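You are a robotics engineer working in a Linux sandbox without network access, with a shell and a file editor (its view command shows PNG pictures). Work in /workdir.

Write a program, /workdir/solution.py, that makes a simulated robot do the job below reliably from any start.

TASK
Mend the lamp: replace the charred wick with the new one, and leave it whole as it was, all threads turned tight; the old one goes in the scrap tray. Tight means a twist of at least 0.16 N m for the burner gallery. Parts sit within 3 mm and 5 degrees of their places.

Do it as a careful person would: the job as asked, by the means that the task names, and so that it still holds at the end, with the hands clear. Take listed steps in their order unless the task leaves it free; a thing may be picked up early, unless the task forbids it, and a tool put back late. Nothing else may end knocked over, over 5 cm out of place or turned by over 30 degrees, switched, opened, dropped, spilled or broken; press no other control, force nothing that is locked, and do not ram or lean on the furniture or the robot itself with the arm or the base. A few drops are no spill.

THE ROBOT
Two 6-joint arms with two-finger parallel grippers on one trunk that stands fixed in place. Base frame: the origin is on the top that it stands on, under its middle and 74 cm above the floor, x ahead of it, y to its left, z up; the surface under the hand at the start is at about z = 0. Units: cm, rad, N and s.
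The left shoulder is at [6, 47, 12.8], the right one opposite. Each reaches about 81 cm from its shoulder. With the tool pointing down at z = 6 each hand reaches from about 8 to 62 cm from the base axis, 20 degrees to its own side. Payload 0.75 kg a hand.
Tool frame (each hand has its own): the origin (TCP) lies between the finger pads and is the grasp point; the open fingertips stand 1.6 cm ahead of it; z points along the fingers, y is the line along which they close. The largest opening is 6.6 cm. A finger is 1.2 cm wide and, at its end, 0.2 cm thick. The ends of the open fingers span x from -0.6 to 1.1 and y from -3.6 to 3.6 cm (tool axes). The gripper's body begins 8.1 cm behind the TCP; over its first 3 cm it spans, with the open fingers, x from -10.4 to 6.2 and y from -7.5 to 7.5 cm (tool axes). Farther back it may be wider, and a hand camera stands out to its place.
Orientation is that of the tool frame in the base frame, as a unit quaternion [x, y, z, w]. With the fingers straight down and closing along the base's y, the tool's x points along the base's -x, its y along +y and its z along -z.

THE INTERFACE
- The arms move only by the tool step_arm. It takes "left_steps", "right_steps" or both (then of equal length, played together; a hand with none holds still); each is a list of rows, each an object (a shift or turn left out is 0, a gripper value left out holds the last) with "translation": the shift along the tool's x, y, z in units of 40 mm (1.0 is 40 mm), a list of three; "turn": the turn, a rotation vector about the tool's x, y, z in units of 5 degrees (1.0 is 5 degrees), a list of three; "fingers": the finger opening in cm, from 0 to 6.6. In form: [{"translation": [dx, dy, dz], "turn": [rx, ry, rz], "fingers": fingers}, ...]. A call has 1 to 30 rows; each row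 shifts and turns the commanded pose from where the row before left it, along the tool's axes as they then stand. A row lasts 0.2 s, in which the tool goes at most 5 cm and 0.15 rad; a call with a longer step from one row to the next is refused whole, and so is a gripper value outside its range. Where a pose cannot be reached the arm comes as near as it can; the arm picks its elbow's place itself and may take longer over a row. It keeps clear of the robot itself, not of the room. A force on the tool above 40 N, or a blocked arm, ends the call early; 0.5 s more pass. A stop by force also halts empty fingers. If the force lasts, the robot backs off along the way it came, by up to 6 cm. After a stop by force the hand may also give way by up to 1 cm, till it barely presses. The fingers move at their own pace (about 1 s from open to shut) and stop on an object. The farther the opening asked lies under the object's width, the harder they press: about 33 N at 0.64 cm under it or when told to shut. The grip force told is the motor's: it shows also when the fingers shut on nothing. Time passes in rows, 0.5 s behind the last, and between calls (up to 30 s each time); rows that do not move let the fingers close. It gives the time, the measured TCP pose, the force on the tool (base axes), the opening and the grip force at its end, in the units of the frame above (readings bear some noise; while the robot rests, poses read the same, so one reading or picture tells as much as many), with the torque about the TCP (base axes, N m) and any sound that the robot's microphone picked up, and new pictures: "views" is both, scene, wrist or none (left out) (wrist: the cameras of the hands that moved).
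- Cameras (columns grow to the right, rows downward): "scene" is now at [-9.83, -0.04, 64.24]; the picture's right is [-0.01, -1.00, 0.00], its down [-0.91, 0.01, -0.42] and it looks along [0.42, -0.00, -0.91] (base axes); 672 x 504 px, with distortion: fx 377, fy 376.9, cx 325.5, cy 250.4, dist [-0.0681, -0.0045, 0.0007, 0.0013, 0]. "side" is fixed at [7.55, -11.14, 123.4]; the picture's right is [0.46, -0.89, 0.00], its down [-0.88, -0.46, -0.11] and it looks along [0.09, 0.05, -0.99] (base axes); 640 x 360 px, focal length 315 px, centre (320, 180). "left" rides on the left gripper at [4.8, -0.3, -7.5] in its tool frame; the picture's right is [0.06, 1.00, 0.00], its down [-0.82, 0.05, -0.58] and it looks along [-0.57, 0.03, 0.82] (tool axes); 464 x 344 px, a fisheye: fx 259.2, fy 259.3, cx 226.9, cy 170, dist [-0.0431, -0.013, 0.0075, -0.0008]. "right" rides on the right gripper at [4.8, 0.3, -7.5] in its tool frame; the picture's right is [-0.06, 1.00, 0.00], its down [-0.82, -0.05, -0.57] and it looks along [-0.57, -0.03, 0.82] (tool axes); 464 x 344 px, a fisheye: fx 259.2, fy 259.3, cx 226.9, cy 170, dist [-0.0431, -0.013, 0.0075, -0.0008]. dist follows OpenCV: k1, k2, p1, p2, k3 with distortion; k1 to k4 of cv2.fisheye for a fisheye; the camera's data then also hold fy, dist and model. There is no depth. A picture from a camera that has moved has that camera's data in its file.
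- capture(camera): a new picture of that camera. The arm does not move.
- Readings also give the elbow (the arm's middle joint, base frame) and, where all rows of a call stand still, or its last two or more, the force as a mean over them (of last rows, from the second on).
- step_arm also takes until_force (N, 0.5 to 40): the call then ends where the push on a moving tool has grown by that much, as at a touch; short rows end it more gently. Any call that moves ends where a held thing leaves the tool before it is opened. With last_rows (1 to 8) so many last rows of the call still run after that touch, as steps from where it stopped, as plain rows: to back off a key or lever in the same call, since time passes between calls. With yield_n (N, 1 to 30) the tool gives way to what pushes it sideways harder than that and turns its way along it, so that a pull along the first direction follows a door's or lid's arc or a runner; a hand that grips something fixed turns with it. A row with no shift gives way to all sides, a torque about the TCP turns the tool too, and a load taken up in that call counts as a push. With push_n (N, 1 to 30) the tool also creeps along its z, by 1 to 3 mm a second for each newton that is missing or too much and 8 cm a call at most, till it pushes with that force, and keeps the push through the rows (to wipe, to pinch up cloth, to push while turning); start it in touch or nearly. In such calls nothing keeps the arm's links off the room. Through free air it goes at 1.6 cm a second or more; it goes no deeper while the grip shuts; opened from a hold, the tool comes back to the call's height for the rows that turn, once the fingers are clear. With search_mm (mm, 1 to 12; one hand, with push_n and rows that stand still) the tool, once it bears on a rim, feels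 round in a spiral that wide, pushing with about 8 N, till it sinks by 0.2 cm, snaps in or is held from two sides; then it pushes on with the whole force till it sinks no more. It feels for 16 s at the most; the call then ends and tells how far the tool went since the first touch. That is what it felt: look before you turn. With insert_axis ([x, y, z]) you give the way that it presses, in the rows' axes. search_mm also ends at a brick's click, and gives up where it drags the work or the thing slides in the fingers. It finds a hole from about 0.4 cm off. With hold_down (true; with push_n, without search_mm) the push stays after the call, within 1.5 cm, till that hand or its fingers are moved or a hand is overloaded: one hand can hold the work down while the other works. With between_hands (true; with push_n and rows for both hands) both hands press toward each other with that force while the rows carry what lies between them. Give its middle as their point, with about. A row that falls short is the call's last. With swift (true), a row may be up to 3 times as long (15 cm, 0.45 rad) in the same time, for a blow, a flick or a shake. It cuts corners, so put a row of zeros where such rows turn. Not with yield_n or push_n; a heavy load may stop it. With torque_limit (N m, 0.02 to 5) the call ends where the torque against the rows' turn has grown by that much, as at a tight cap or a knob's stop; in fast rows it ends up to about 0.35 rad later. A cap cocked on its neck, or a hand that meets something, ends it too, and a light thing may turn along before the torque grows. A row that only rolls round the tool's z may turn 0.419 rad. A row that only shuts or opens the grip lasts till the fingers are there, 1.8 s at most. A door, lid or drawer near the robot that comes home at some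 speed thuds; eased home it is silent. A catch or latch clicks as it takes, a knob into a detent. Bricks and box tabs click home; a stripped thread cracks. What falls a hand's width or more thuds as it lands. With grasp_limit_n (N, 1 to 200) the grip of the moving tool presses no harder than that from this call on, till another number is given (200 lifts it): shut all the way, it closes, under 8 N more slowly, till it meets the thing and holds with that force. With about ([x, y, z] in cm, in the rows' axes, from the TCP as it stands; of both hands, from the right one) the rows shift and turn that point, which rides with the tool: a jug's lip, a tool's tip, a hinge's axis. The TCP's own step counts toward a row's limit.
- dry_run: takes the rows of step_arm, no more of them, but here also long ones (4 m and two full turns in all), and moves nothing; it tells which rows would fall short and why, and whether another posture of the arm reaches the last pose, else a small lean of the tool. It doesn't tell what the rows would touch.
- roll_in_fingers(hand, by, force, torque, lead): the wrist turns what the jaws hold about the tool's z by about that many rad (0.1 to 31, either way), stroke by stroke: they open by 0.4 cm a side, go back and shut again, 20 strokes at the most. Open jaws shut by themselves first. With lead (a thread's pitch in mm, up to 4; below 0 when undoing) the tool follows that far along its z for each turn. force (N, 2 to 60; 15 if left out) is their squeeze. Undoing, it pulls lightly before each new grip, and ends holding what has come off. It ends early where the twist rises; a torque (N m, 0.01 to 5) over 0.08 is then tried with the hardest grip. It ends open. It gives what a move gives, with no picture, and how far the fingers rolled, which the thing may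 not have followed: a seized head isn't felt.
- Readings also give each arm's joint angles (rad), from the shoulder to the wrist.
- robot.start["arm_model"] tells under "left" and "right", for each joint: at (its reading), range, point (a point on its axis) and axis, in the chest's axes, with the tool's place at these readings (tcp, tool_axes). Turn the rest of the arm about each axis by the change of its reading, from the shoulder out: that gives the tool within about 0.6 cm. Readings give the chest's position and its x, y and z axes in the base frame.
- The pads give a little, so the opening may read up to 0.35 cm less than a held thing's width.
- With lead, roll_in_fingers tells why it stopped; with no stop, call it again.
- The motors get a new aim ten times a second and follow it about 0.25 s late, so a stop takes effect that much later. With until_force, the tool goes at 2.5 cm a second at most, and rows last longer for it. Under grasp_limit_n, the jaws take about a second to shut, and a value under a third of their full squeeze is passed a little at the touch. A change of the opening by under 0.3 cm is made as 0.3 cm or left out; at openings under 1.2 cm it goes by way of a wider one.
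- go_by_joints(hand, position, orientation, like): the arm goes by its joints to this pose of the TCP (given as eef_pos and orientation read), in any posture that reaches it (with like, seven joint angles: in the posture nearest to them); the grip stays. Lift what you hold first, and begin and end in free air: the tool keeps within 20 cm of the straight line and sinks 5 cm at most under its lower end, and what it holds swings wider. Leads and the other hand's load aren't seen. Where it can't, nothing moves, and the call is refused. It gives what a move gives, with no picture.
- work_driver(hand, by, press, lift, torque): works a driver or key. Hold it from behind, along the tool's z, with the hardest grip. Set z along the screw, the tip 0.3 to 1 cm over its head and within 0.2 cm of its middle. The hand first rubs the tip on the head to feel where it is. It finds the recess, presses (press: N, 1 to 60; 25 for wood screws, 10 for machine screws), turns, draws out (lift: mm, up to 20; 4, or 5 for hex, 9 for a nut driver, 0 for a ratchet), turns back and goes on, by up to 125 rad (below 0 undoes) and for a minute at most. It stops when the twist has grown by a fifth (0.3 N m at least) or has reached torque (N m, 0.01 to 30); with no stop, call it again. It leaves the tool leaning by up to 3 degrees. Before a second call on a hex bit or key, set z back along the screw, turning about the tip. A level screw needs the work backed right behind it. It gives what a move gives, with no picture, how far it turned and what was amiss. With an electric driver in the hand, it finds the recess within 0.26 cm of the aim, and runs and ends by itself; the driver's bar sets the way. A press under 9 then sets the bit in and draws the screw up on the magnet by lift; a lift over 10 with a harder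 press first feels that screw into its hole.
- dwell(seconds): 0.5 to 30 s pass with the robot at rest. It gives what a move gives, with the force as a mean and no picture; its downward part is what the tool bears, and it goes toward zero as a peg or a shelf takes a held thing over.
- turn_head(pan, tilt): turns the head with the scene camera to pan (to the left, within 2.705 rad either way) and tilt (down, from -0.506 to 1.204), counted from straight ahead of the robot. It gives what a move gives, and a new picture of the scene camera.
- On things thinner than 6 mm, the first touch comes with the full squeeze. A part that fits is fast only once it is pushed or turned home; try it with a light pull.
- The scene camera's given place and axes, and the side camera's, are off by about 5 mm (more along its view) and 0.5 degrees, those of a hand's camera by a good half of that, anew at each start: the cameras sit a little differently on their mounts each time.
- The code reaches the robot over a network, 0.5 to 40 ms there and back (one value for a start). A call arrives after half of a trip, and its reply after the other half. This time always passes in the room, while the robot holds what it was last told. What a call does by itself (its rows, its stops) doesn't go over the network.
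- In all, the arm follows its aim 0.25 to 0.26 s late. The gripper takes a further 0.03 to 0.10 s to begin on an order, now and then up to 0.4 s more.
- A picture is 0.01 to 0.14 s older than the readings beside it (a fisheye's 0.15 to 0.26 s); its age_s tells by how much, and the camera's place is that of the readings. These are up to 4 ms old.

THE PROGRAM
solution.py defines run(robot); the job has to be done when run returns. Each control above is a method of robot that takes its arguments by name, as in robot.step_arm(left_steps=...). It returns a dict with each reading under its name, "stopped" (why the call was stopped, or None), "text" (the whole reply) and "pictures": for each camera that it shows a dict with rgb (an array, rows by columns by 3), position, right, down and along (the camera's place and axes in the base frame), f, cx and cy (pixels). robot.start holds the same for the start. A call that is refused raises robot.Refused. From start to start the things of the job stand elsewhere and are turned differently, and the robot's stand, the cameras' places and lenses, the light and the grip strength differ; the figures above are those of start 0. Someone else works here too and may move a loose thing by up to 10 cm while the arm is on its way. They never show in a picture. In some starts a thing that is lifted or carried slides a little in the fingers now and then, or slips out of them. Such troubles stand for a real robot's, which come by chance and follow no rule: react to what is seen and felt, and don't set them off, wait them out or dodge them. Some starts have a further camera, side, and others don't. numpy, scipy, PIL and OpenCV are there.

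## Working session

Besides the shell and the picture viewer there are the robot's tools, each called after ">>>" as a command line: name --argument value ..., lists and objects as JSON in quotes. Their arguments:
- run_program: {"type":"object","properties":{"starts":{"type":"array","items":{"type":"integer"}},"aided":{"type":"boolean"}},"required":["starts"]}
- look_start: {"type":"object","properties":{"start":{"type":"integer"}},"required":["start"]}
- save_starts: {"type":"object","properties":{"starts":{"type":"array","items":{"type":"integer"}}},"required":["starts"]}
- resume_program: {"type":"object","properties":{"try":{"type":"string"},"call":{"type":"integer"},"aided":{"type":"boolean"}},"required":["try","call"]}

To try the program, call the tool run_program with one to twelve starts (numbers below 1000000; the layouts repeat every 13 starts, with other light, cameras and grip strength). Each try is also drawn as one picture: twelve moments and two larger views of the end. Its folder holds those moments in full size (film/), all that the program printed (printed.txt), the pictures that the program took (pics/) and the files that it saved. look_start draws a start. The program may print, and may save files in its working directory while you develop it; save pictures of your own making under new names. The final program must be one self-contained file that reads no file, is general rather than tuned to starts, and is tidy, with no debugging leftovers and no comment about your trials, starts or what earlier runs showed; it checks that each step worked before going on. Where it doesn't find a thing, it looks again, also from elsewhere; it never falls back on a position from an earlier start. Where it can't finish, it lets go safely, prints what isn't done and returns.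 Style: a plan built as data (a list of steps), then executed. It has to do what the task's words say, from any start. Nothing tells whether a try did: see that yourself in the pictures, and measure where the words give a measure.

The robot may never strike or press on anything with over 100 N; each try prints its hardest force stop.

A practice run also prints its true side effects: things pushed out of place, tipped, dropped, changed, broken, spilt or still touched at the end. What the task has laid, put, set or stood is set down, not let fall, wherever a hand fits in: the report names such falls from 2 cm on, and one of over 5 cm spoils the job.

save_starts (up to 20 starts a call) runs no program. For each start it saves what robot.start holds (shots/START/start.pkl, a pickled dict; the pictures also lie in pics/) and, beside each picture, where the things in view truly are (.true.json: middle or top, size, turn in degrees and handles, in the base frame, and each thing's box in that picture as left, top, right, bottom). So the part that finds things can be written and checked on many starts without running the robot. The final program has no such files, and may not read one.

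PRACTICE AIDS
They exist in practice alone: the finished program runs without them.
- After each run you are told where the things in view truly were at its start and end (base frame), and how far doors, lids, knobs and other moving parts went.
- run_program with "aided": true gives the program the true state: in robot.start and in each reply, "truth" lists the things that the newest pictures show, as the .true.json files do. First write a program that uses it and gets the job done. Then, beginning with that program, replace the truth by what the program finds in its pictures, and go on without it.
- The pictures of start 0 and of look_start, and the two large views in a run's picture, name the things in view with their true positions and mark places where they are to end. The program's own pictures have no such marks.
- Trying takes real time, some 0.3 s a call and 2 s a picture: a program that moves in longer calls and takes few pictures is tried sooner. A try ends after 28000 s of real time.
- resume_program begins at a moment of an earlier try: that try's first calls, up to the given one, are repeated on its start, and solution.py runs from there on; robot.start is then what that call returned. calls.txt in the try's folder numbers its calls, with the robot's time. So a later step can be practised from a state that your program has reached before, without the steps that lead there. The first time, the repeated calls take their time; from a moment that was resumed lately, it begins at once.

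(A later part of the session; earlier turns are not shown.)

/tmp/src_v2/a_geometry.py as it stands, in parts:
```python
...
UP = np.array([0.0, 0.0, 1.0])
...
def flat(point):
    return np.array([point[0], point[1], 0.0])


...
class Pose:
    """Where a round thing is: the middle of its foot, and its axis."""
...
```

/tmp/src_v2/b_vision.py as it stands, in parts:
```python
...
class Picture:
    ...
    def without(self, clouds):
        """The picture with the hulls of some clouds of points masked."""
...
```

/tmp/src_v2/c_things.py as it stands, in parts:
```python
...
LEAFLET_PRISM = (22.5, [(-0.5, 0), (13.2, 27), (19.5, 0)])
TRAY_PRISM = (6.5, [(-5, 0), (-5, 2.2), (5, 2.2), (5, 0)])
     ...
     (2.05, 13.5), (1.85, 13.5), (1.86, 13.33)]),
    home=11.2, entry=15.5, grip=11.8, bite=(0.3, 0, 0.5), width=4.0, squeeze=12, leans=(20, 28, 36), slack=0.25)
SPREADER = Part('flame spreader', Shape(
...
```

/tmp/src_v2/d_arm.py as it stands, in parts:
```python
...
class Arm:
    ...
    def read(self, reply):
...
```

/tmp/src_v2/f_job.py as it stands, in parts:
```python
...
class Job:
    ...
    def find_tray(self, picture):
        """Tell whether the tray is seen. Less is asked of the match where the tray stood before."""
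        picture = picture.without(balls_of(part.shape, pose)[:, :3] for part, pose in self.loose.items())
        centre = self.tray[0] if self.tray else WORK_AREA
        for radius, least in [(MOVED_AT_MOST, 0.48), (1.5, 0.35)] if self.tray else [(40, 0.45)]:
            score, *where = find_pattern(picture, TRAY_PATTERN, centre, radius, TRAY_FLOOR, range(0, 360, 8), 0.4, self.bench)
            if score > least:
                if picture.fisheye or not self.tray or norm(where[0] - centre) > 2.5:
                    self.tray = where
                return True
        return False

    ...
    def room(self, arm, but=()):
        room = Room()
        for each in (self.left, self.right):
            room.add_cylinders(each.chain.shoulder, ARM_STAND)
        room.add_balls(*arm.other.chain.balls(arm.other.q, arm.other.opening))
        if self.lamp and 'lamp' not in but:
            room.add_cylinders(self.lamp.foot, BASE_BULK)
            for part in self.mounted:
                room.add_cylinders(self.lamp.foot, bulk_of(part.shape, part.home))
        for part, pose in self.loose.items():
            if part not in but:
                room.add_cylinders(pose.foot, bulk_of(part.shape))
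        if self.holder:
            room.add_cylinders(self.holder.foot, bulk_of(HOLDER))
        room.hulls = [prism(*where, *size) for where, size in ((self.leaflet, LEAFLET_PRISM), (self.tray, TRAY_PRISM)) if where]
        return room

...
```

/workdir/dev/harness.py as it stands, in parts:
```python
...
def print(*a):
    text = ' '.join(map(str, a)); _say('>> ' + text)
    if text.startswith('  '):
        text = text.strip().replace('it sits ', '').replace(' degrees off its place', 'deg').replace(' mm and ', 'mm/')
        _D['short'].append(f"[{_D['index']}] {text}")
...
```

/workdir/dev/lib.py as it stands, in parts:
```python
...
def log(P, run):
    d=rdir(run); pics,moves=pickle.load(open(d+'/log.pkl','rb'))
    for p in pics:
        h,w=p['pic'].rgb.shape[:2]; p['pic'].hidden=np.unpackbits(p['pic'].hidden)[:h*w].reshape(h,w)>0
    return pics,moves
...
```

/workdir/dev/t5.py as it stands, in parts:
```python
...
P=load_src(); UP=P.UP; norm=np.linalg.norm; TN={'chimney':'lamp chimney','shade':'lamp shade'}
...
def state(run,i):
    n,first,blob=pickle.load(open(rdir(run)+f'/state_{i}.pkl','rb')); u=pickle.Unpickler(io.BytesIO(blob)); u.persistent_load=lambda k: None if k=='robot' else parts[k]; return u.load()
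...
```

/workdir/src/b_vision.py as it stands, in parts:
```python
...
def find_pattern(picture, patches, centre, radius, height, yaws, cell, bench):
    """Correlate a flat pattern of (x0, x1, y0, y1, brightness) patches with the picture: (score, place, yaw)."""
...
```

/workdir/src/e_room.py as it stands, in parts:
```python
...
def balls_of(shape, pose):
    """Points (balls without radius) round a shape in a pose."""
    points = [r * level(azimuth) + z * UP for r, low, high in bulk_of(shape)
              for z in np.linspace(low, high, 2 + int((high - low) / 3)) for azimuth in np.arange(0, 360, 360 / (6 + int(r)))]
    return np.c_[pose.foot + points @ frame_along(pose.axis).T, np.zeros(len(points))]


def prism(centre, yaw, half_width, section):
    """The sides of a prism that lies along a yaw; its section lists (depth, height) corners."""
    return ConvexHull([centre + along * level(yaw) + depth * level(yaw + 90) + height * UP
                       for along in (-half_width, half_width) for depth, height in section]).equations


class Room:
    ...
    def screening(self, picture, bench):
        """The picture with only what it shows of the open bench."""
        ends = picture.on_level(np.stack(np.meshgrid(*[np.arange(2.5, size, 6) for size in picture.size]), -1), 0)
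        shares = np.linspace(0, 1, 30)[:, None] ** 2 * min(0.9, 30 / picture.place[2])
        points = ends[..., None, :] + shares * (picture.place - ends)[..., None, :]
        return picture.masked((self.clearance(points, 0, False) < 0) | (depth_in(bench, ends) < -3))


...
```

View /workdir/view/a.png

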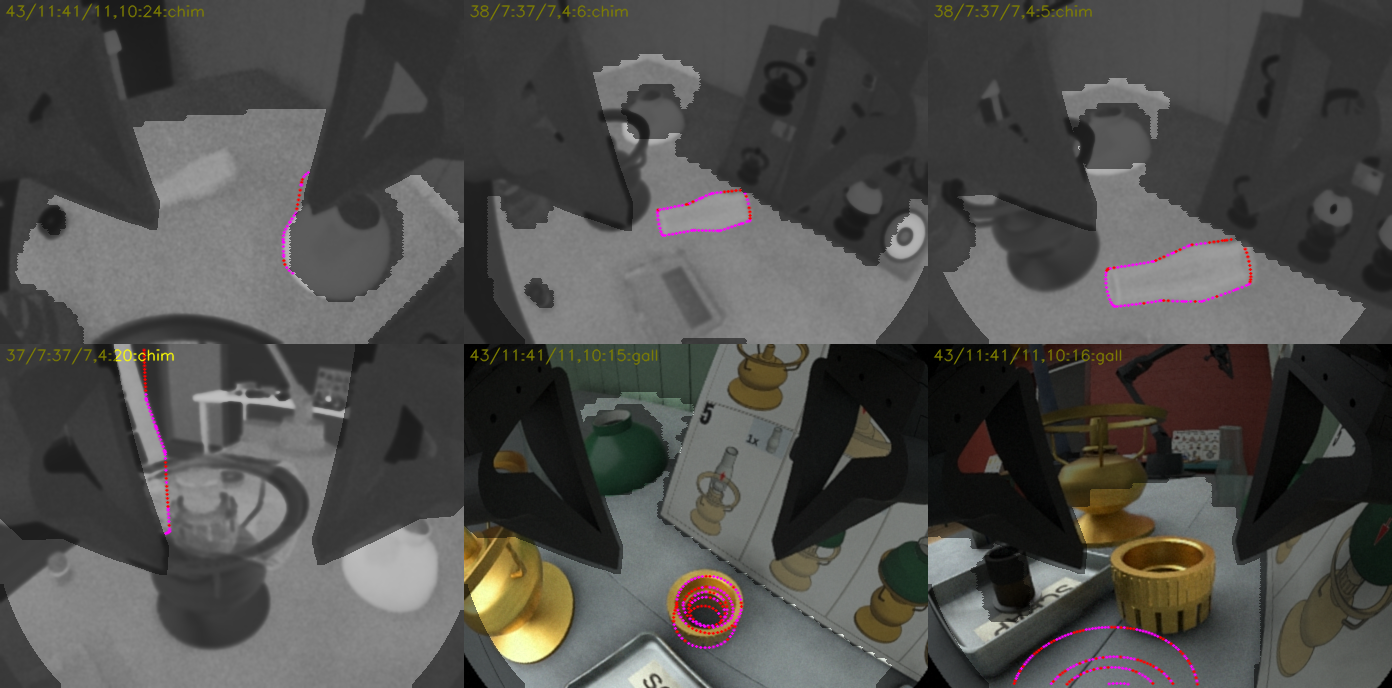

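```bash
cd /workdir && python - <<'EOF'
f='src/f_job.py'; s=open(f).read()
s=s.replace("""        picture = picture.without(balls_of(part.shape, pose)[:, :3] for part, pose in self.loose.items())
""","""        picture = self.room(self.right, ['tray', 'lamp']).screening(picture, self.bench)
""")
s=s.replace("""        room.hulls = [prism(*where, *size) for where, size in ((self.leaflet, LEAFLET_PRISM), (self.tray, TRAY_PRISM)) if where]
""","""        for name, size in (('leaflet', LEAFLET_PRISM), ('tray', TRAY_PRISM)):
            if getattr(self, name) and name not in but:
                room.hulls.append(prism(*getattr(self, name), *size))
""")
open(f,'w').write(s)
f='src/c_things.py'; s=open(f).read()
s=s.replace("width=4.0, squeeze=12","width=4.0, squeeze=20")
open(f,'w').write(s)
EOF
cd dev && cat > t7.py <<'EOF'
from t5 import *
import mock
for s in (1,3,6,8):
    run=f'40/{s}'; pics,_=log(P:=mock.P,run)
EOF
cat > t3.py <<'EOF'
from t5 import *
for s in (1,3,6,8):
    run=f'40/{s}'; pics,_=log(P,run); job=state(run,9); ids=[i for i,p in enumerate(pics) if 'scrap' in p['step'] and not p['held'] and 'scrap tray' in p['truth']]
    for i in ids[0],ids[2],ids[5]:
        pic=pics[i]['pic']; t=pics[i]['truth']['scrap tray']; w=pics[i]['truth'].get('charred wick')
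        if w and w['centre'][2]<5: job.loose[P.OLD_WICK]=P.Pose(np.array(w['centre'])-1.8*UP,UP)
        t0=time.time(); q=job.room(job.right,['tray','lamp']).screening(pic,job.bench); dt=time.time()-t0
        r=P.find_pattern(q,P.TRAY_PATTERN,P.flat(t['centre']),12,.4,range(0,360,8),.4,job.bench); print(s,i,pics[i]['side'],f"{r[0]:.2f} {(r[1]-t['centre'])[:2].round(1)} {dt:.1f}s")
EOF
python t3.py; rm t7.py; python mock.py qf 7 2 | cut -c1-200
```

```text
1 35 right 0.61 [-0.4 -0. ] 0.2s
1 40 right 0.43 [-0.4 -0. ] 0.1s
1 43 wide 0.47 [-0.4 -0. ] 0.3s
3 35 right 0.64 [ 0.8 -0. ] 0.1s
3 40 right 0.47 [1.2 0.4] 0.1s
3 43 wide 0.39 [ 0.8 -0. ] 0.3s
6 35 right 0.63 [-0.4 -0. ] 0.1s
6 40 right 0.51 [-0. -0.] 0.1s
6 43 wide 0.55 [-0. -0.] 0.3s
8 35 right 0.60 [-0. -0.] 0.1s
8 40 right 0.46 [ 0.4 -0. ] 0.1s
8 43 wide 0.48 [-0.8  0.4] 0.4s
START 7 lamp [15.6  -9.95] [-0.6 -0.4] wick [-0.3 -0.4] tray [-0.1 -0.1] holder [ 1.32 15.33] leaflet [array([ 35.7, -27.9,   0. ]), -81]
   ok 961 s
START 2 lamp [18.02 -8.44] [0.  0.4] wick [0.1 0.6] tray [-0.4  0.4] holder [13.63  5.79] leaflet [array([ 40.6, -39.1,   0. ]), -93]
   ok 955 s
```

```bash
cd /workdir; ls; wc -l src/*; cat dev/mk.sh; cat dev/harness.py 2>/dev/null | head -150
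```

```text
dev
pics
runs
shots
solution.py
src
start0
view
  112 src/a_geometry.py
  350 src/b_vision.py
   60 src/c_things.py
  271 src/d_arm.py
  133 src/e_room.py
  672 src/f_job.py
 1598 total
#!/bin/bash
# usage: [EXTRA=file] mk.sh [final | RESUME-path|- [LAST [VERBOSE]]]
cd /workdir
if [ "$1" = final ]; then cat src/*.py > solution.py; exit; fi
R=None; [ -n "$1" ] && [ "$1" != - ] && R="'/workdir/runs/$1'"
{ cat src/*.py; echo; echo "RESUME, LAST, VERBOSE = $R, ${2:-None}, ${3:-0}"; cat dev/harness.py; [ -n "$EXTRA" ] && cat $EXTRA; } > solution.py
python -c "import ast;ast.parse(open('solution.py').read())"


# ======================= dev harness (not part of the final program) =======================
import pickle, sys, types, io, traceback, builtins, time as _time
np.set_printoptions(precision=2, suppress=True, linewidth=220)
_m = types.ModuleType('prog'); sys.modules['prog'] = _m
for _k, _c in list(globals().items()):
    if isinstance(_c, type) and _c.__module__ == __name__:
        _c.__module__ = 'prog'; setattr(_m, _k, _c)
_PARTS = {p.name: p for p in (SHADE, CHIMNEY, SPREADER, GALLERY, OLD_WICK, NEW_WICK)}
_TN = {'shade': 'lamp shade', 'chimney': 'lamp chimney'}
_D = dict(pics=[], moves=[], step='', truth={}, quiet=0, text=[], index=0, short=[], wide=[])
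def _say(text): _D['text'].append(text)
def print(*a):
    text = ' '.join(map(str, a)); _say('>> ' + text)
    if text.startswith('  '):
        text = text.strip().replace('it sits ', '').replace(' degrees off its place', 'deg').replace(' mm and ', 'mm/')
        _D['short'].append(f"[{_D['index']}] {text}")
class _Robot:
    def __init__(self, robot, n): self._r, self.n, self.start, self.Refused = robot, n, robot.start, robot.Refused
    def __getattr__(self, k):
        if k.startswith('_'): raise AttributeError(k)
        def call(**kw):
            self.n += 1
            r = getattr(self._r, k)(**kw); _D['r'] = r
            if r.get('pictures'): _D['truth'] = {t['name']: t for t in r.get('truth') or []}
            if r.get('stopped') or r.get('heard'): _say(f"     [{self.n}] t={r.get('t')} {k} stopped={r.get('stopped')} heard={r.get('heard')}")
            return r
        return call
def _name(shape):
    return 'lamp' if shape in (BASE, WHOLE_LAMP) else 'holder' if shape is HOLDER else next((p.name for p in _PARTS.values() if p.shape is shape), '?')
def _report(kind, picture, shape, pose, s):
    n = _name(shape); t = _D['truth'].get('lamp base' if n == 'lamp' else _TN.get(n, n)); h = 7 if n == 'lamp' else shape.height/2
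    tr = f" | err {s.at(h)-t['centre']} true tilt {t['tilt']}" if t and 'centre' in t else ''
    _say(f"     {kind} #{len(_D['pics'])-1} {n}: at {s.at(h)} moved {s.at(h)-pose.at(h)} tilt {np.degrees(s.axis[:2])} n={s.count} share={s.share:.2f}{tr}")
    if _D['pics'] and picture.rgb is _D['pics'][-1]['pic'].rgb: _D['pics'][-1]['fits'].append((n, shape is WHOLE_LAMP, s, picture.place, picture.frame))
_sight, _fit = sight, fit_shape
def sight(picture, shape, guesses, *a, **k):
    _D['quiet'] += 1; s = _sight(picture, shape, guesses, *a, **k); _D['quiet'] -= 1
    _report(f'sight{a[0]}', picture, shape, guesses[0], s); return s
def fit_shape(picture, shape, pose, *a, **k):
    s = _fit(picture, shape, pose, *a, **k)
    if not _D['quiet']: _report('fit', picture, shape, pose, s)
    return s
_pattern = find_pattern
def find_pattern(*a):
    r = _pattern(*a); t = _D['truth'].get('scrap tray') if a[1] is TRAY_PATTERN else None
    _say(f"     pattern {'tray' if a[1] is TRAY_PATTERN else 'leaflet'} {float(r[0]):.2f} {r[1]} {r[2]}" + (f" | err {(r[1]-t['centre'])[:2]} yaw {t.get('yaw')}" if t else '')); return r
def _wrap(cls, name, after):
    f = getattr(cls, name)
    def g(self, *a, **k):
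        r = f(self, *a, **k); after(self, r, *a, **k); return r
    setattr(cls, name, g)
def _keep(pic, side, tool=None, mount=None):
    job = _D['job']
    _D['pics'].append(dict(pic=copy.copy(pic), side=side, step=_D['step'], truth=_D['truth'], fits=[], tool=tool, mount=mount, call=job.robot.n,
                           held=job.held and job.held.name, mounted=[p.name for p in job.mounted]))
_wrap(Arm, 'look', lambda s, pic: _keep(pic, s.side, s.pose(), s.mount))
_overviews = Job.overviews
def _overviews_logged(self):
    for pic in _overviews(self):
        _keep(pic, 'wide'); yield pic
Job.overviews = _overviews_logged
_wrap(Arm, 'move', lambda s, r, place, *a, **k: VERBOSE and _say(f"     [{s.robot.n}] {s.side} move {place} err {(s.pose()[0]-place)*10} mm F {s.force}"))
_wrap(Arm, 'jaws', lambda s, r, *a: _say(f"     [{s.robot.n}] {s.side} jaws {a} -> {s.opening} F {s.force}"))
_wrap(Arm, 'feel_down', lambda s, r, goal, frame, *a: _say(f"     [{s.robot.n}] {s.side} feel {a} past {r:.2f} off {(s.pose()[0]-goal+r*UP)*10} mm F {s.force} w {s.opening}"))
_wrap(Arm, 'press', lambda s, r, place, frame, force: _say(f"     [{s.robot.n}] {s.side} press {force[2]:.1f} at {s.pose()[0]} off {(s.pose()[0]-place)*10} mm turn {np.degrees(turn_of(s.pose()[1] @ frame.T))} F {s.force} w {s.opening}"))
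_wrap(Arm, 'calibrate', lambda s, r, *a: _say(f"     calib {np.degrees(s.errors)} {r}"))
_wrap(Arm, 'find_mount', lambda s, r, *a: _say(f"     mount {s.mount[0]}"))
_wrap(Job, 'free_spot', lambda s, r: _say(f"     spot {r}"))
_wrap(Job, 'travel', lambda s, r, arm, place, frame: _say(f"     [{s.robot.n}] {arm.side} travel {place} z {frame[:, 2]} q {np.degrees(arm.q).round()} err {arm.pose()[0]-place}"))
_follow = Arm.follow
def _follow_logged(self, path, learn=True):
    q0, fr = self.q, self.friction.copy(); _follow(self, path, learn)
    _D['moves'].append(dict(side=self.side, step=_D['step'], q0=q0, aim=path[-1], n=len(path), q=self.q, order=self.order, fr=fr, F=self.force, T=self.torque, learn=learn, call=self.robot.n, held=bool(_D['job'].held), t=_D['r']['t'], w=self.opening))
Arm.follow = _follow_logged
class _P(pickle.Pickler):
    def persistent_id(self, o): return o.name if isinstance(o, Part) else 'robot' if isinstance(o, _Robot) else None
def run(robot):
    first = 0
    if RESUME:
        n, first, blob = pickle.load(open(RESUME, 'rb')); robot = _Robot(robot, n)
        u = pickle.Unpickler(io.BytesIO(blob)); u.persistent_load = lambda k: robot if k == 'robot' else _PARTS[k]; job = u.load()
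    else:
        robot = _Robot(robot, 0); _D['truth'] = {t['name']: t for t in robot.start.get('truth') or []}; job = Job(robot)
    _D['job'] = job; end = 'ALL DONE'
    try:
        if 'extra' in globals(): return extra(job)
        for index, step in list(enumerate(PLAN))[first:LAST]:
            _D['step'], _D['index'] = step[0], index; b = io.BytesIO(); _P(b).dump(job); pickle.dump((robot.n, index, b.getvalue()), open(f'state_{index}.pkl', 'wb'))
            _say(f"== {index} at call {robot.n} t={_D.get('r', {}).get('t')} cpu={_time.process_time():.0f}")
            if not carry_out(job, *step):
                end = f'NOT DONE from {index}'; _D['index'] = 'G'
                for last_step in GIVING_UP: carry_out(job, *last_step)
                break
    except Exception:
        end = traceback.format_exc(); _say(end)
    finally:
        builtins.print(' | '.join(_D['short'])); builtins.print(end, robot.n, 'calls', _D.get('r', {}).get('t'), 's, cpu', round(_time.process_time()))
        open('detail.txt', 'w').write('\n'.join(_D['text']) + '\n')
        for p in _D['pics']: p['pic'].hidden = np.packbits(p['pic'].hidden)
        pickle.dump((_D['pics'], _D['moves']), open('log.pkl', 'wb'))
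```

```bash
cd /workdir; cat src/a_geometry.py src/b_vision.py
```

```text
import copy
from dataclasses import dataclass

import cv2
import numpy as np
from scipy.sparse import csr_matrix
from scipy.sparse.csgraph import dijkstra
from scipy.spatial import ConvexHull
from scipy.spatial.distance import cdist
from scipy.spatial.transform import Rotation

UP = np.array([0.0, 0.0, 1.0])
norm = np.linalg.norm


class Trouble(Exception):
    """A step did not work."""


# ---------------------------------------------------------------- geometry

def turn_by(vector):
    return Rotation.from_rotvec(vector).as_matrix()


def turn_of(matrix):
    return Rotation.from_matrix(matrix).as_rotvec()


def turn_onto(a, b):
    """The least rotation that takes the unit vector a to b."""
    c = np.cross(a, b)
    return turn_by(c * np.arctan2(norm(c), a @ b) / max(norm(c), 1e-12))


def degrees_between(a, b):
    return np.degrees(np.arctan2(norm(np.cross(a, b)), a @ b))


def level(azimuth):
    """The level unit vector at an azimuth in degrees."""
    return np.array([np.cos(np.radians(azimuth)), np.sin(np.radians(azimuth)), 0.0])


def flat(point):
    return np.array([point[0], point[1], 0.0])


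def tool_frame(azimuth, lean, roll=0.0):
    """Fingers that lean from straight down toward an azimuth and roll about themselves (degrees)."""
    return Rotation.from_euler('ZYZ', [azimuth, 180 - lean, roll], degrees=True).as_matrix()


def frame_along(axis):
    x = np.cross([0, 1, 0] if abs(axis[1]) < 0.9 else [1, 0, 0], axis)
    x /= norm(x)
    return np.c_[x, np.cross(axis, x), axis]


def disc_points(centre, radius, step):
    """A level grid of points round a centre."""
    ticks = np.arange(-(radius // step), radius // step + 1) * step
    grid = np.stack(np.meshgrid(ticks, ticks, [0.0]), -1).reshape(-1, 3)
    return centre + grid[norm(grid, axis=1) <= radius + 1e-6]


def depth_in(sides, points):
    """How far points lie inside a convex figure, given as ConvexHull gives its sides; negative outside."""
    size = sides.shape[1] - 1
    return -(points[..., :size] @ sides[:, :size].T + sides[:, size]).max(-1)


def least_squares(residuals, x, robust, rounds, scale):
    """Gauss-Newton; outliers among the first `robust` residuals count less."""
    for _ in range(rounds):
        r = residuals(x)
        jac = np.stack([(residuals(x + 1e-5 * e) - r) * 1e5 for e in np.eye(len(x))], 1)
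        weight = np.ones(len(r))
        weight[:robust] = 1 / (1 + (r[:robust] / scale) ** 2)
        x = x - np.linalg.solve((jac.T * weight) @ jac + 1e-6 * np.eye(len(x)), (jac.T * weight) @ r)
    return x


@dataclass
class Pose:
    """Where a round thing is: the middle of its foot, and its axis."""
    foot: np.ndarray
    axis: np.ndarray

    def at(self, height):
        return self.foot + height * self.axis

    def moved(self, shift):
        return Pose(self.foot + shift, self.axis)

    def upright(self, height):
        """The upright pose that shares with this one the point at a height on its axis."""
        return Pose(self.at(height) - height * UP, UP)

    def tipped(self, turn, height):
        """This pose, turned about the point at a height on its axis."""
        axis = turn_by(turn) @ self.axis
        return Pose(self.at(height) - height * axis, axis)

    def out_of(self, origin, frame):
        """This pose, given in a frame, in the frame's parent."""
        return Pose(origin + frame @ self.foot, frame @ self.axis)

    def into(self, origin, frame):
        return Pose(frame.T @ (self.foot - origin), frame.T @ self.axis)


# ---------------------------------------------------------------- cameras and outlines

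class Picture:
    """A picture with its camera's place and lens."""

    def __init__(self, data):
        self.rgb = data['rgb']
        self.place = np.array(data['position'], float)
        self.frame = Rotation.from_matrix(np.array([data['right'], data['down'], data['along']]).T).as_matrix()
        self.focal = np.array([data['f'], data.get('fy', data['f'])])
        self.centre = np.array([data['cx'], data['cy']])
        self.fisheye = data.get('model') == 'fisheye'
        self.dist = np.array(data.get('dist', [0] * 5), float)
        self.size = np.array(self.rgb.shape[1::-1])
        self.hidden = np.zeros(self.rgb.shape[:2], bool)

    def seen_from(self, place, frame):
        other = copy.copy(self)
        other.place, other.frame = place, frame
        return other

    def masked(self, mask):
        other = copy.copy(self)
        other.hidden = self.hidden | (cv2.resize(mask.astype(np.uint8), self.rgb.shape[1::-1]) > 0)
        return other

    def cyan(self):
        """A grey picture of how cyan this one is: in it, glass is brighter than what lies behind it."""
        other, cyan = copy.copy(self), self.blurred(1.0) @ np.float32([-1, 0.5, 0.5])
        other.rgb = np.dstack([128 + 22 * np.arcsinh((cyan - np.median(cyan[~self.hidden])) / 5)] * 3)
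        return other

    def blurred(self, sigma):
        return cv2.GaussianBlur(self.rgb.astype(np.float32), (0, 0), sigma)

    def _radial(self, square):
        k = self.dist
        if self.fisheye:
            return 1 + square * (k[0] + square * (k[1] + square * (k[2] + square * k[3])))
        return 1 + square * (k[0] + square * (k[1] + square * k[4]))

    def _distort(self, local):
        if self.fisheye:
            r = np.maximum(np.hypot(local[..., 0], local[..., 1]), 1e-9)
            angle = np.arctan2(r, local[..., 2])
            return local[..., :2] * (angle * self._radial(np.minimum(angle, 1.5) ** 2) / r)[..., None]
        x, y = np.moveaxis(local[..., :2] / np.maximum(local[..., 2:], 1e-3), -1, 0)
        square = x * x + y * y
        gain, (p1, p2) = self._radial(np.minimum(square, 2.5)), self.dist[2:4]
        return np.stack([x * gain + 2 * p1 * x * y + p2 * (square + 2 * x * x),
                         y * gain + 2 * p2 * x * y + p1 * (square + 2 * y * y)], -1)

    def pixels(self, points):
        return self._distort((points - self.place) @ self.frame) * self.focal + self.centre

    def rays(self, pixels):
        bent = (np.asarray(pixels, float) - self.centre) / self.focal
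        if self.fisheye:
            angle = r = np.maximum(norm(bent, axis=-1, keepdims=True), 1e-9)
            for _ in range(10):
                angle = r / self._radial(angle ** 2)
            local = np.concatenate([bent * np.sin(angle) / r, np.cos(angle)], -1)
        else:
            local = np.concatenate([bent, np.ones_like(bent[..., :1])], -1)
            for _ in range(10):
                local[..., :2] += bent - self._distort(local)
        return local / norm(local, axis=-1, keepdims=True) @ self.frame.T

    def on_level(self, pixels, height):
        rays = self.rays(pixels)
        return self.place + rays * (height - self.place[2]) / np.minimum(rays[..., 2:], -1e-3)

    def shows(self, pixels):
        index = np.clip(np.round(pixels), 0, self.size - 1).astype(int)
        inside = ((pixels > 3) & (pixels < self.size - 4)).all(-1)
        return inside & ~self.hidden[index[..., 1], index[..., 0]]


# An edge between two materials is sought in the difference of their tints (R, G, B).
# Edges of 'vague' surfaces are not used; those of mirroring ones may have either sign.
TINTS = {'plain': (0, 0, 0), 'vague': (0, 0, 0), 'mirror': (0, 0, 0), 'bevel': (0, 0, 0),
         'brass': (1, 0, -1), 'gilt': (1.5, 0.5, -0.5), 'green': (-1, 1, 0), 'blue': (-1.3, -0.3, 0.7),
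         'white': (0.5, 0.5, 0.5), 'dark': (-0.5, -0.5, -0.5)}
MATERIALS = list(TINTS)
TINT = np.array(list(TINTS.values()), float)
VAGUE = MATERIALS.index('vague')
MIRRORING = [MATERIALS.index('mirror'), MATERIALS.index('bevel')]
GREY = np.full(3, 3 ** -0.5)


class Shape:
    """A turned body. A profile lists (radius, height) corners; a material holds from its corner on."""

    def __init__(self, *profiles):
        self.profiles = profiles
        bands, material = [], 'plain'
        for profile in profiles:
            for a, b in zip(profile, profile[1:]):
                material = a[2] if len(a) > 2 else material
                bands.append((*a[:2], b[0], b[1] + 1e-3 * (abs(b[1] - a[1]) < 1e-3), MATERIALS.index(material)))
        self.bands = np.array(bands)
        self.circles = np.unique([c[:2] for profile in profiles for c in profile if c[0] > 0], axis=0)
        self.radius, self.height = self.circles.max(0)

    def carrying(self, other, height):
        raised = [[(c[0], c[1] + height, *c[2:]) for c in profile] for profile in other.profiles]
        return Shape(*self.profiles, *raised)

    def bared(self):
        """The body with every crease and silhouette as an edge, to be found whichever way up it is."""
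        return Shape(*[[(*c[:2], ('mirror', 'bevel')[i % 2] if material in (0, VAGUE) else MATERIALS[material])
                        for i, (c, material) in enumerate(zip(self.profiles[0], [*self.bands[:, 4].astype(int), 0]))]])

    def resting(self, centre, tilt, yaw):
        """Its pose when it rests over a point, tipped toward a yaw (degrees)."""
        axis = tool_frame(yaw, 180 - tilt)[:, 2]
        lowest = (self.circles @ [-norm(axis[:2]), axis[2]]).min()
        return Pose(centre - flat(axis) * self.height / 2 - lowest * UP, axis)

    def hit(self, pose, eye, rays):
        """How far each ray goes till it meets the body, and the material there."""
        frame = frame_along(pose.axis)
        o, d = (eye - pose.foot) @ frame, rays @ frame
        r0, z0, r1, z1, material = self.bands.T
        slope = (r1 - r0) / (z1 - z0)
        wide = r0 + slope * (o[2] - z0)
        a = (d[:, :2] ** 2).sum(1, keepdims=True) - (d[:, 2:] * slope) ** 2
        b = (d[:, :2] @ o[:2])[:, None] - d[:, 2:] * wide * slope
        square = b * b - a * (o[:2] @ o[:2] - wide * wide)
        a = np.where(np.abs(a) < 1e-12, 1e-12, a)
        reach = np.full(a.shape, np.inf)
        for sign in (-1, 1):
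            t = (sign * np.sqrt(np.maximum(square, 0)) - b) / a
            along = (o[2] + t * d[:, 2:] - z0) / (z1 - z0)
            reach = np.minimum(reach, np.where((square > 0) & (along >= 0) & (along <= 1) & (t > 0), t, np.inf))
        nearest = reach.min(1)
        return nearest, np.where(np.isfinite(nearest), material[reach.argmin(1)], 0).astype(int)

    def curves(self, eye, spacing):
        """Points and tangents on the circles and silhouettes, `spacing` rad apart as seen from the eye."""
        points, tangents = [], []
        for r, z in self.circles:
            count = int(np.clip(2 * np.pi * r / norm(eye - z * UP) / spacing, 16, 200))
            a = np.arange(count) * 2 * np.pi / count
            points.append(np.c_[r * np.cos(a), r * np.sin(a), np.full(count, z)])
            tangents.append(np.c_[-np.sin(a), np.cos(a), np.zeros(count)])
        for r0, z0, r1, z1, _ in self.bands:
            cosine = (r0 + (r1 - r0) / (z1 - z0) * (eye[2] - z0)) / max(norm(eye[:2]), 1e-6)
            for sign in (-1, 1) if abs(cosine) < 1 else ():
                out = level(np.degrees(np.arctan2(eye[1], eye[0]) + sign * np.arccos(cosine)))
                start, run = r0 * out + z0 * UP, (r1 - r0) * out + (z1 - z0) * UP
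                count = int(norm(np.cross(run, start - eye)) / norm(start - eye) ** 2 / spacing + 0.5)
                points.append(start + (np.arange(count)[:, None] + 0.5) / max(count, 1) * run)
                tangents.append(np.tile(run / norm(run), (count, 1)))
        return np.vstack(points), np.vstack(tangents)


@dataclass
class Edges:
    """Points of an outline: in space, in the picture, their normals there, and what the edge looks like."""
    points: np.ndarray
    pixels: np.ndarray
    normals: np.ndarray
    tints: np.ndarray
    either_sign: np.ndarray

    def only(self, keep):
        return Edges(*(values[keep] for values in vars(self).values()))


def normals_of(picture, points, tangents):
    along = picture.pixels(points + 0.01 * tangents) - picture.pixels(points)
    return along[..., ::-1] * [1, -1] / np.maximum(norm(along, axis=-1, keepdims=True), 1e-12)


def outline(picture, shape, pose, others=(), gap=4.0):
    """The edges that a shape turns to the camera; `others` are the (shape, pose) round it."""
    frame, eye = frame_along(pose.axis), picture.place
    points, tangents = shape.curves((eye - pose.foot) @ frame, gap / picture.focal[0])
    points, tangents = points @ frame.T + pose.foot, tangents @ frame.T
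    reach = norm(points - eye, axis=1)
    open_to_view = shape.hit(pose, eye, (points - eye) / reach[:, None])[0] > reach - 0.15
    points, tangents, reach = points[open_to_view], tangents[open_to_view], reach[open_to_view]
    pixels, normals = picture.pixels(points), normals_of(picture, points, tangents)
    sides, covered = [], np.zeros(len(points), bool)
    for shift in (-0.4, 0.4):
        rays = picture.rays(np.clip(pixels + shift * normals, -100, picture.size + 100))
        depth, material = shape.hit(pose, eye, rays)
        for other, other_pose in others:
            other_depth, other_material = other.hit(other_pose, eye, rays)
            covered |= other_depth < reach - 0.1
            material, depth = np.where(other_depth < depth, other_material, material), np.minimum(depth, other_depth)
        sides.append(material)
    tints = TINT[sides[1]] - TINT[sides[0]]
    either_sign = np.isin(sides, MIRRORING).any(0) & (norm(tints, axis=1) < 1.2)
    tints[either_sign] = GREY
    usable = (sides[0] != sides[1]) & (np.array(sides) != VAGUE).all(0) & (norm(tints, axis=1) > 0.1) & ~covered
    tints /= np.maximum(norm(tints, axis=1, keepdims=True), 1e-9)
    return Edges(points, pixels, normals, tints, either_sign).only(usable)


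def sample(image, pixels):
    pixels = pixels.astype(np.float32)
    return cv2.remap(image, pixels[..., 0], pixels[..., 1], cv2.INTER_CUBIC, borderMode=cv2.BORDER_REPLICATE)


def seek_edges(image, edges, reach, floor=2.0):
    """For each point, the pixel of the best edge within reach along its normal, and its strength (0: none)."""
    shifts = np.arange(-reach - 1, reach + 1.01, 0.5)
    line = edges.pixels[:, None] + shifts[:, None] * edges.normals[:, None]
    aside = edges.normals[:, None, ::-1] * [1, -1]
    values = np.einsum('nsc,nc->ns', sum(sample(image, line + k * aside) for k in (-1.2, 0, 1.2)) / 3, edges.tints)
    slope = values[:, 2:] - values[:, :-2]
    slope[edges.either_sign] = np.abs(slope[edges.either_sign])
    before, here, after, shifts = slope[:, :-2], slope[:, 1:-1], slope[:, 2:], shifts[2:-2]
    peaks = (here >= before) & (here > after) & (here > floor)
    merit = peaks * np.sqrt(np.abs(here)) * np.exp(-(shifts / reach) ** 2)
    best = np.arange(len(merit)), merit.argmax(1)
    a, b, c, found = before[best], here[best], after[best], peaks[best]
    shift = np.where(found, shifts[best[1]] + 0.25 * (a - c) / np.minimum(a - 2 * b + c, -1e-6), 0)
    return edges.pixels + shift[:, None] * edges.normals, b * found


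@dataclass
class Sighting(Pose):
    """A fitted pose, with how many of the outline's points met an edge, and their share."""
    count: int = 0
    share: float = 0.0


def fit_shape(picture, shape, pose, others=(), reach=8, shift=2.0, tilt=5.0):
    """Pull the outline onto the picture's edges; shift (cm) and tilt (degrees) tell how sure the pose is."""
    image, middle = picture.blurred(0.6), 0.7 * shape.height
    first, trust = pose, np.r_[np.ones(3) / np.square(shift), np.ones(2) / np.radians(tilt) ** 2]
    for reach in [r for r in (12, 8, 6, 4, 3) if r <= reach] + [2, 2]:
        edges = outline(picture, shape, pose, others)
        edges = edges.only(picture.shows(edges.pixels))
        if len(edges.points) < 8:
            return Sighting(first.foot, first.axis)
        targets, strength = seek_edges(image, edges, reach)
        arms = edges.points - pose.at(middle)
        for round_ in range(4):
            points, across = arms + pose.at(middle), frame_along(pose.axis)[:, :2]
            pixels = picture.pixels(points)
            miss = ((targets - pixels) * edges.normals).sum(1)
            pull = np.stack([((picture.pixels(points + 1e-3 * e) - pixels) * edges.normals).sum(1) * 1e3
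                             for e in np.eye(3)], 1)
            jac = np.c_[pull, np.cross(arms, pull) @ across]
            weight = np.minimum(strength / 8, 1) / (1 + (miss / max(0.5, reach / (2 + round_))) ** 2) ** 2
            back = np.r_[first.at(middle) - pose.at(middle), np.cross(pose.axis, first.axis) @ across]
            move = np.linalg.solve((jac.T * weight) @ jac + np.diag(trust), (jac.T * weight) @ miss + trust * back)
            turn = turn_by(across @ move[3:])
            arms, axis = arms @ turn.T, turn @ pose.axis
            pose = Pose(pose.at(middle) + move[:3] - middle * axis, axis)
    met = (strength > 0) & (np.abs(miss) < 1)
    return Sighting(pose.foot, pose.axis, int(met.sum()), float(met.mean()))


def match_scores(picture, slopes, edges, shifts):
    """How well an outline meets the picture's slopes when it is moved by each of the shifts."""
    pixels = picture.pixels(edges.points + shifts[:, None])
    u, v = np.moveaxis(np.clip(np.round(pixels), 0, picture.size - 1).astype(int), -1, 0)
    slope = np.einsum('snck,nc->snk', slopes[v, u], edges.tints.astype(np.float32))
    across = (slope * edges.normals).sum(-1)
    along = np.abs((slope * edges.normals[:, ::-1] * [1, -1]).sum(-1))
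    across = np.where(edges.either_sign, np.abs(across), across) - 0.7 * along
    shown = picture.shows(pixels)
    return (np.clip(across / 6, -1 / 3, 1) * shown).sum(1) / (shown.sum(1) + 1) ** 0.7


def search_shape(picture, shape, guesses, radius, others=()):
    """Slide a shape on its level within a radius of each guessed pose; the poses where it matches, best first."""
    cell = norm(guesses[0].at(shape.height) - picture.place) / picture.focal[0]
    blur = float(np.clip(shape.radius / cell / 16, 0.8, 2.5))
    step, patch, found = 1.3 * blur * cell, max(2.0, 45 * cell), []
    slopes = np.stack([cv2.Sobel(picture.blurred(blur), cv2.CV_32F, *way) for way in ((1, 0), (0, 1))], -1) * blur / 8
    for guess in guesses:
        near = []
        for centre in disc_points(guess.foot, radius + 0.7 * patch, 1.4 * patch):
            edges = outline(picture, shape, Pose(centre, guess.axis), others, gap=3 * blur)
            shifts = disc_points(np.zeros(3), patch, step)
            shifts = shifts[norm(centre + shifts - guess.foot, axis=1) <= radius]
            if len(shifts) and len(edges.points) >= 8 and picture.shows(edges.pixels).any():
                scores = match_scores(picture, slopes, edges, shifts)
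                near.append((scores.max(), Pose(centre + shifts[scores.argmax()], guess.axis)))
        found += [(score, pose) for score, pose in near
                  if not any(more > score and norm(pose.foot - other.foot) < 0.7 * shape.radius for more, other in near)]
    return [pose for _, pose in sorted(found, key=lambda item: -item[0])]


def sight(picture, shape, guesses, radius, others=(), shift=0.3, tilt=5.0):
    """The best fit of a shape within a radius of the guessed poses; then it is tried nearer and farther."""
    def best_of(poses, reach):
        fits = [fit_shape(picture, shape, pose, others, reach, shift, tilt) for pose in poses]
        return max(fits, key=lambda fit: fit.share * fit.count ** 0.3, default=Sighting(guesses[0].foot, UP))

    away = guesses[0].at(shape.height) - picture.place
    best = best_of(search_shape(picture, shape, guesses, radius, others)[:min(len(guesses) * (3 if radius > 2.5 else 1), 40)],
                   int(np.clip(shape.radius * picture.focal[0] / norm(away) / 6, 3, 12)))
    ray = best.at(shape.height) - picture.place
    return best_of([best.moved(depth * shift * ray / norm(ray)) for depth in (0, -0.6, 0.6, -1.2, 1.2, -1.8, 1.8)], 2)


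def top_view(picture, centre, half, height, cell):
    """The picture laid on a level: colours (rows along x), where they are valid, and the places of the cells."""
    ticks = np.arange(-half, half + cell / 2, cell)
    places = flat(centre) + np.stack(np.meshgrid(ticks, ticks, [height], indexing='ij'), -1)[:, :, 0]
    pixels = picture.pixels(places)
    return np.maximum(sample(picture.blurred(0.6), pixels), 0), picture.shows(pixels), places


def find_pattern(picture, patches, centre, radius, height, yaws, cell, bench):
    """Correlate a flat pattern of (x0, x1, y0, y1, brightness) patches with the picture: (score, place, yaw)."""
    half = max(np.hypot(max(map(abs, p[:2])), max(map(abs, p[2:4]))) for p in patches) // cell * cell
    colours, valid, places = top_view(picture, centre, radius + half, height, cell)
    valid = valid.astype(np.float32)
    light = np.log(colours.min(2) + 20) * valid
    near = (norm(places - centre, axis=2) <= radius) & (depth_in(bench, places) > 4)
    x, y = np.meshgrid(*[np.arange(-half, half + cell / 2, cell)] * 2, indexing='ij')
    best = (0.0, centre, 0.0)
    for yaw in yaws:
        c, s = level(yaw)[:2]
        u, v = c * x + s * y, c * y - s * x
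        pattern, mask = np.zeros(x.shape, np.float32), np.zeros(x.shape, np.float32)
        for x0, x1, y0, y1, brightness in patches:
            inside = (u > x0) & (u < x1) & (v > y0) & (v < y1)
            pattern[inside], mask[inside] = brightness, 1
        n, p, pp, i, ii, ip = (cv2.filter2D(image, -1, kernel, borderType=cv2.BORDER_CONSTANT) for image, kernel in (
            (valid, mask), (valid, pattern), (valid, pattern ** 2), (light, mask), (light ** 2, mask), (light, pattern)))
        n = np.maximum(n, 1)
        spread = (np.abs(pp - p * p / n) + 0.1 * mask.sum() * pattern[mask > 0].var()) * (np.abs(ii - i * i / n) + 0.01 * n)
        scores = (ip - i * p / n) / np.sqrt(spread) * np.sqrt(n / mask.sum()) * near
        if scores.max() > best[0]:
            best = (scores.max(), flat(places.reshape(-1, 3)[scores.argmax()]), yaw)
    return best


def find_bench(picture, centre):
    """The sides of the bench top: the hull of what has the colour that prevails round the centre."""
    colours, valid, places = top_view(picture, centre, 70, 0.0, 1.0)
    total = colours.sum(2) + 1
    hue, near = colours / total[..., None], valid & (norm(places - centre, axis=2) < 25)
    alike = (norm(hue - np.median(hue[near], 0), axis=2) < 0.03) & (np.abs(np.log(total / np.median(total[near]))) < 0.5)
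    alike = cv2.morphologyEx((alike & valid).astype(np.uint8), cv2.MORPH_OPEN, np.ones((3, 3), np.uint8))
    labels = cv2.connectedComponents(alike)[1]
    sizes = np.bincount(labels[near], minlength=labels.max() + 1)
    sizes[0] = 0
    return ConvexHull(places[sizes[labels] > 0.1 * sizes.max()][:, :2]).equations
```

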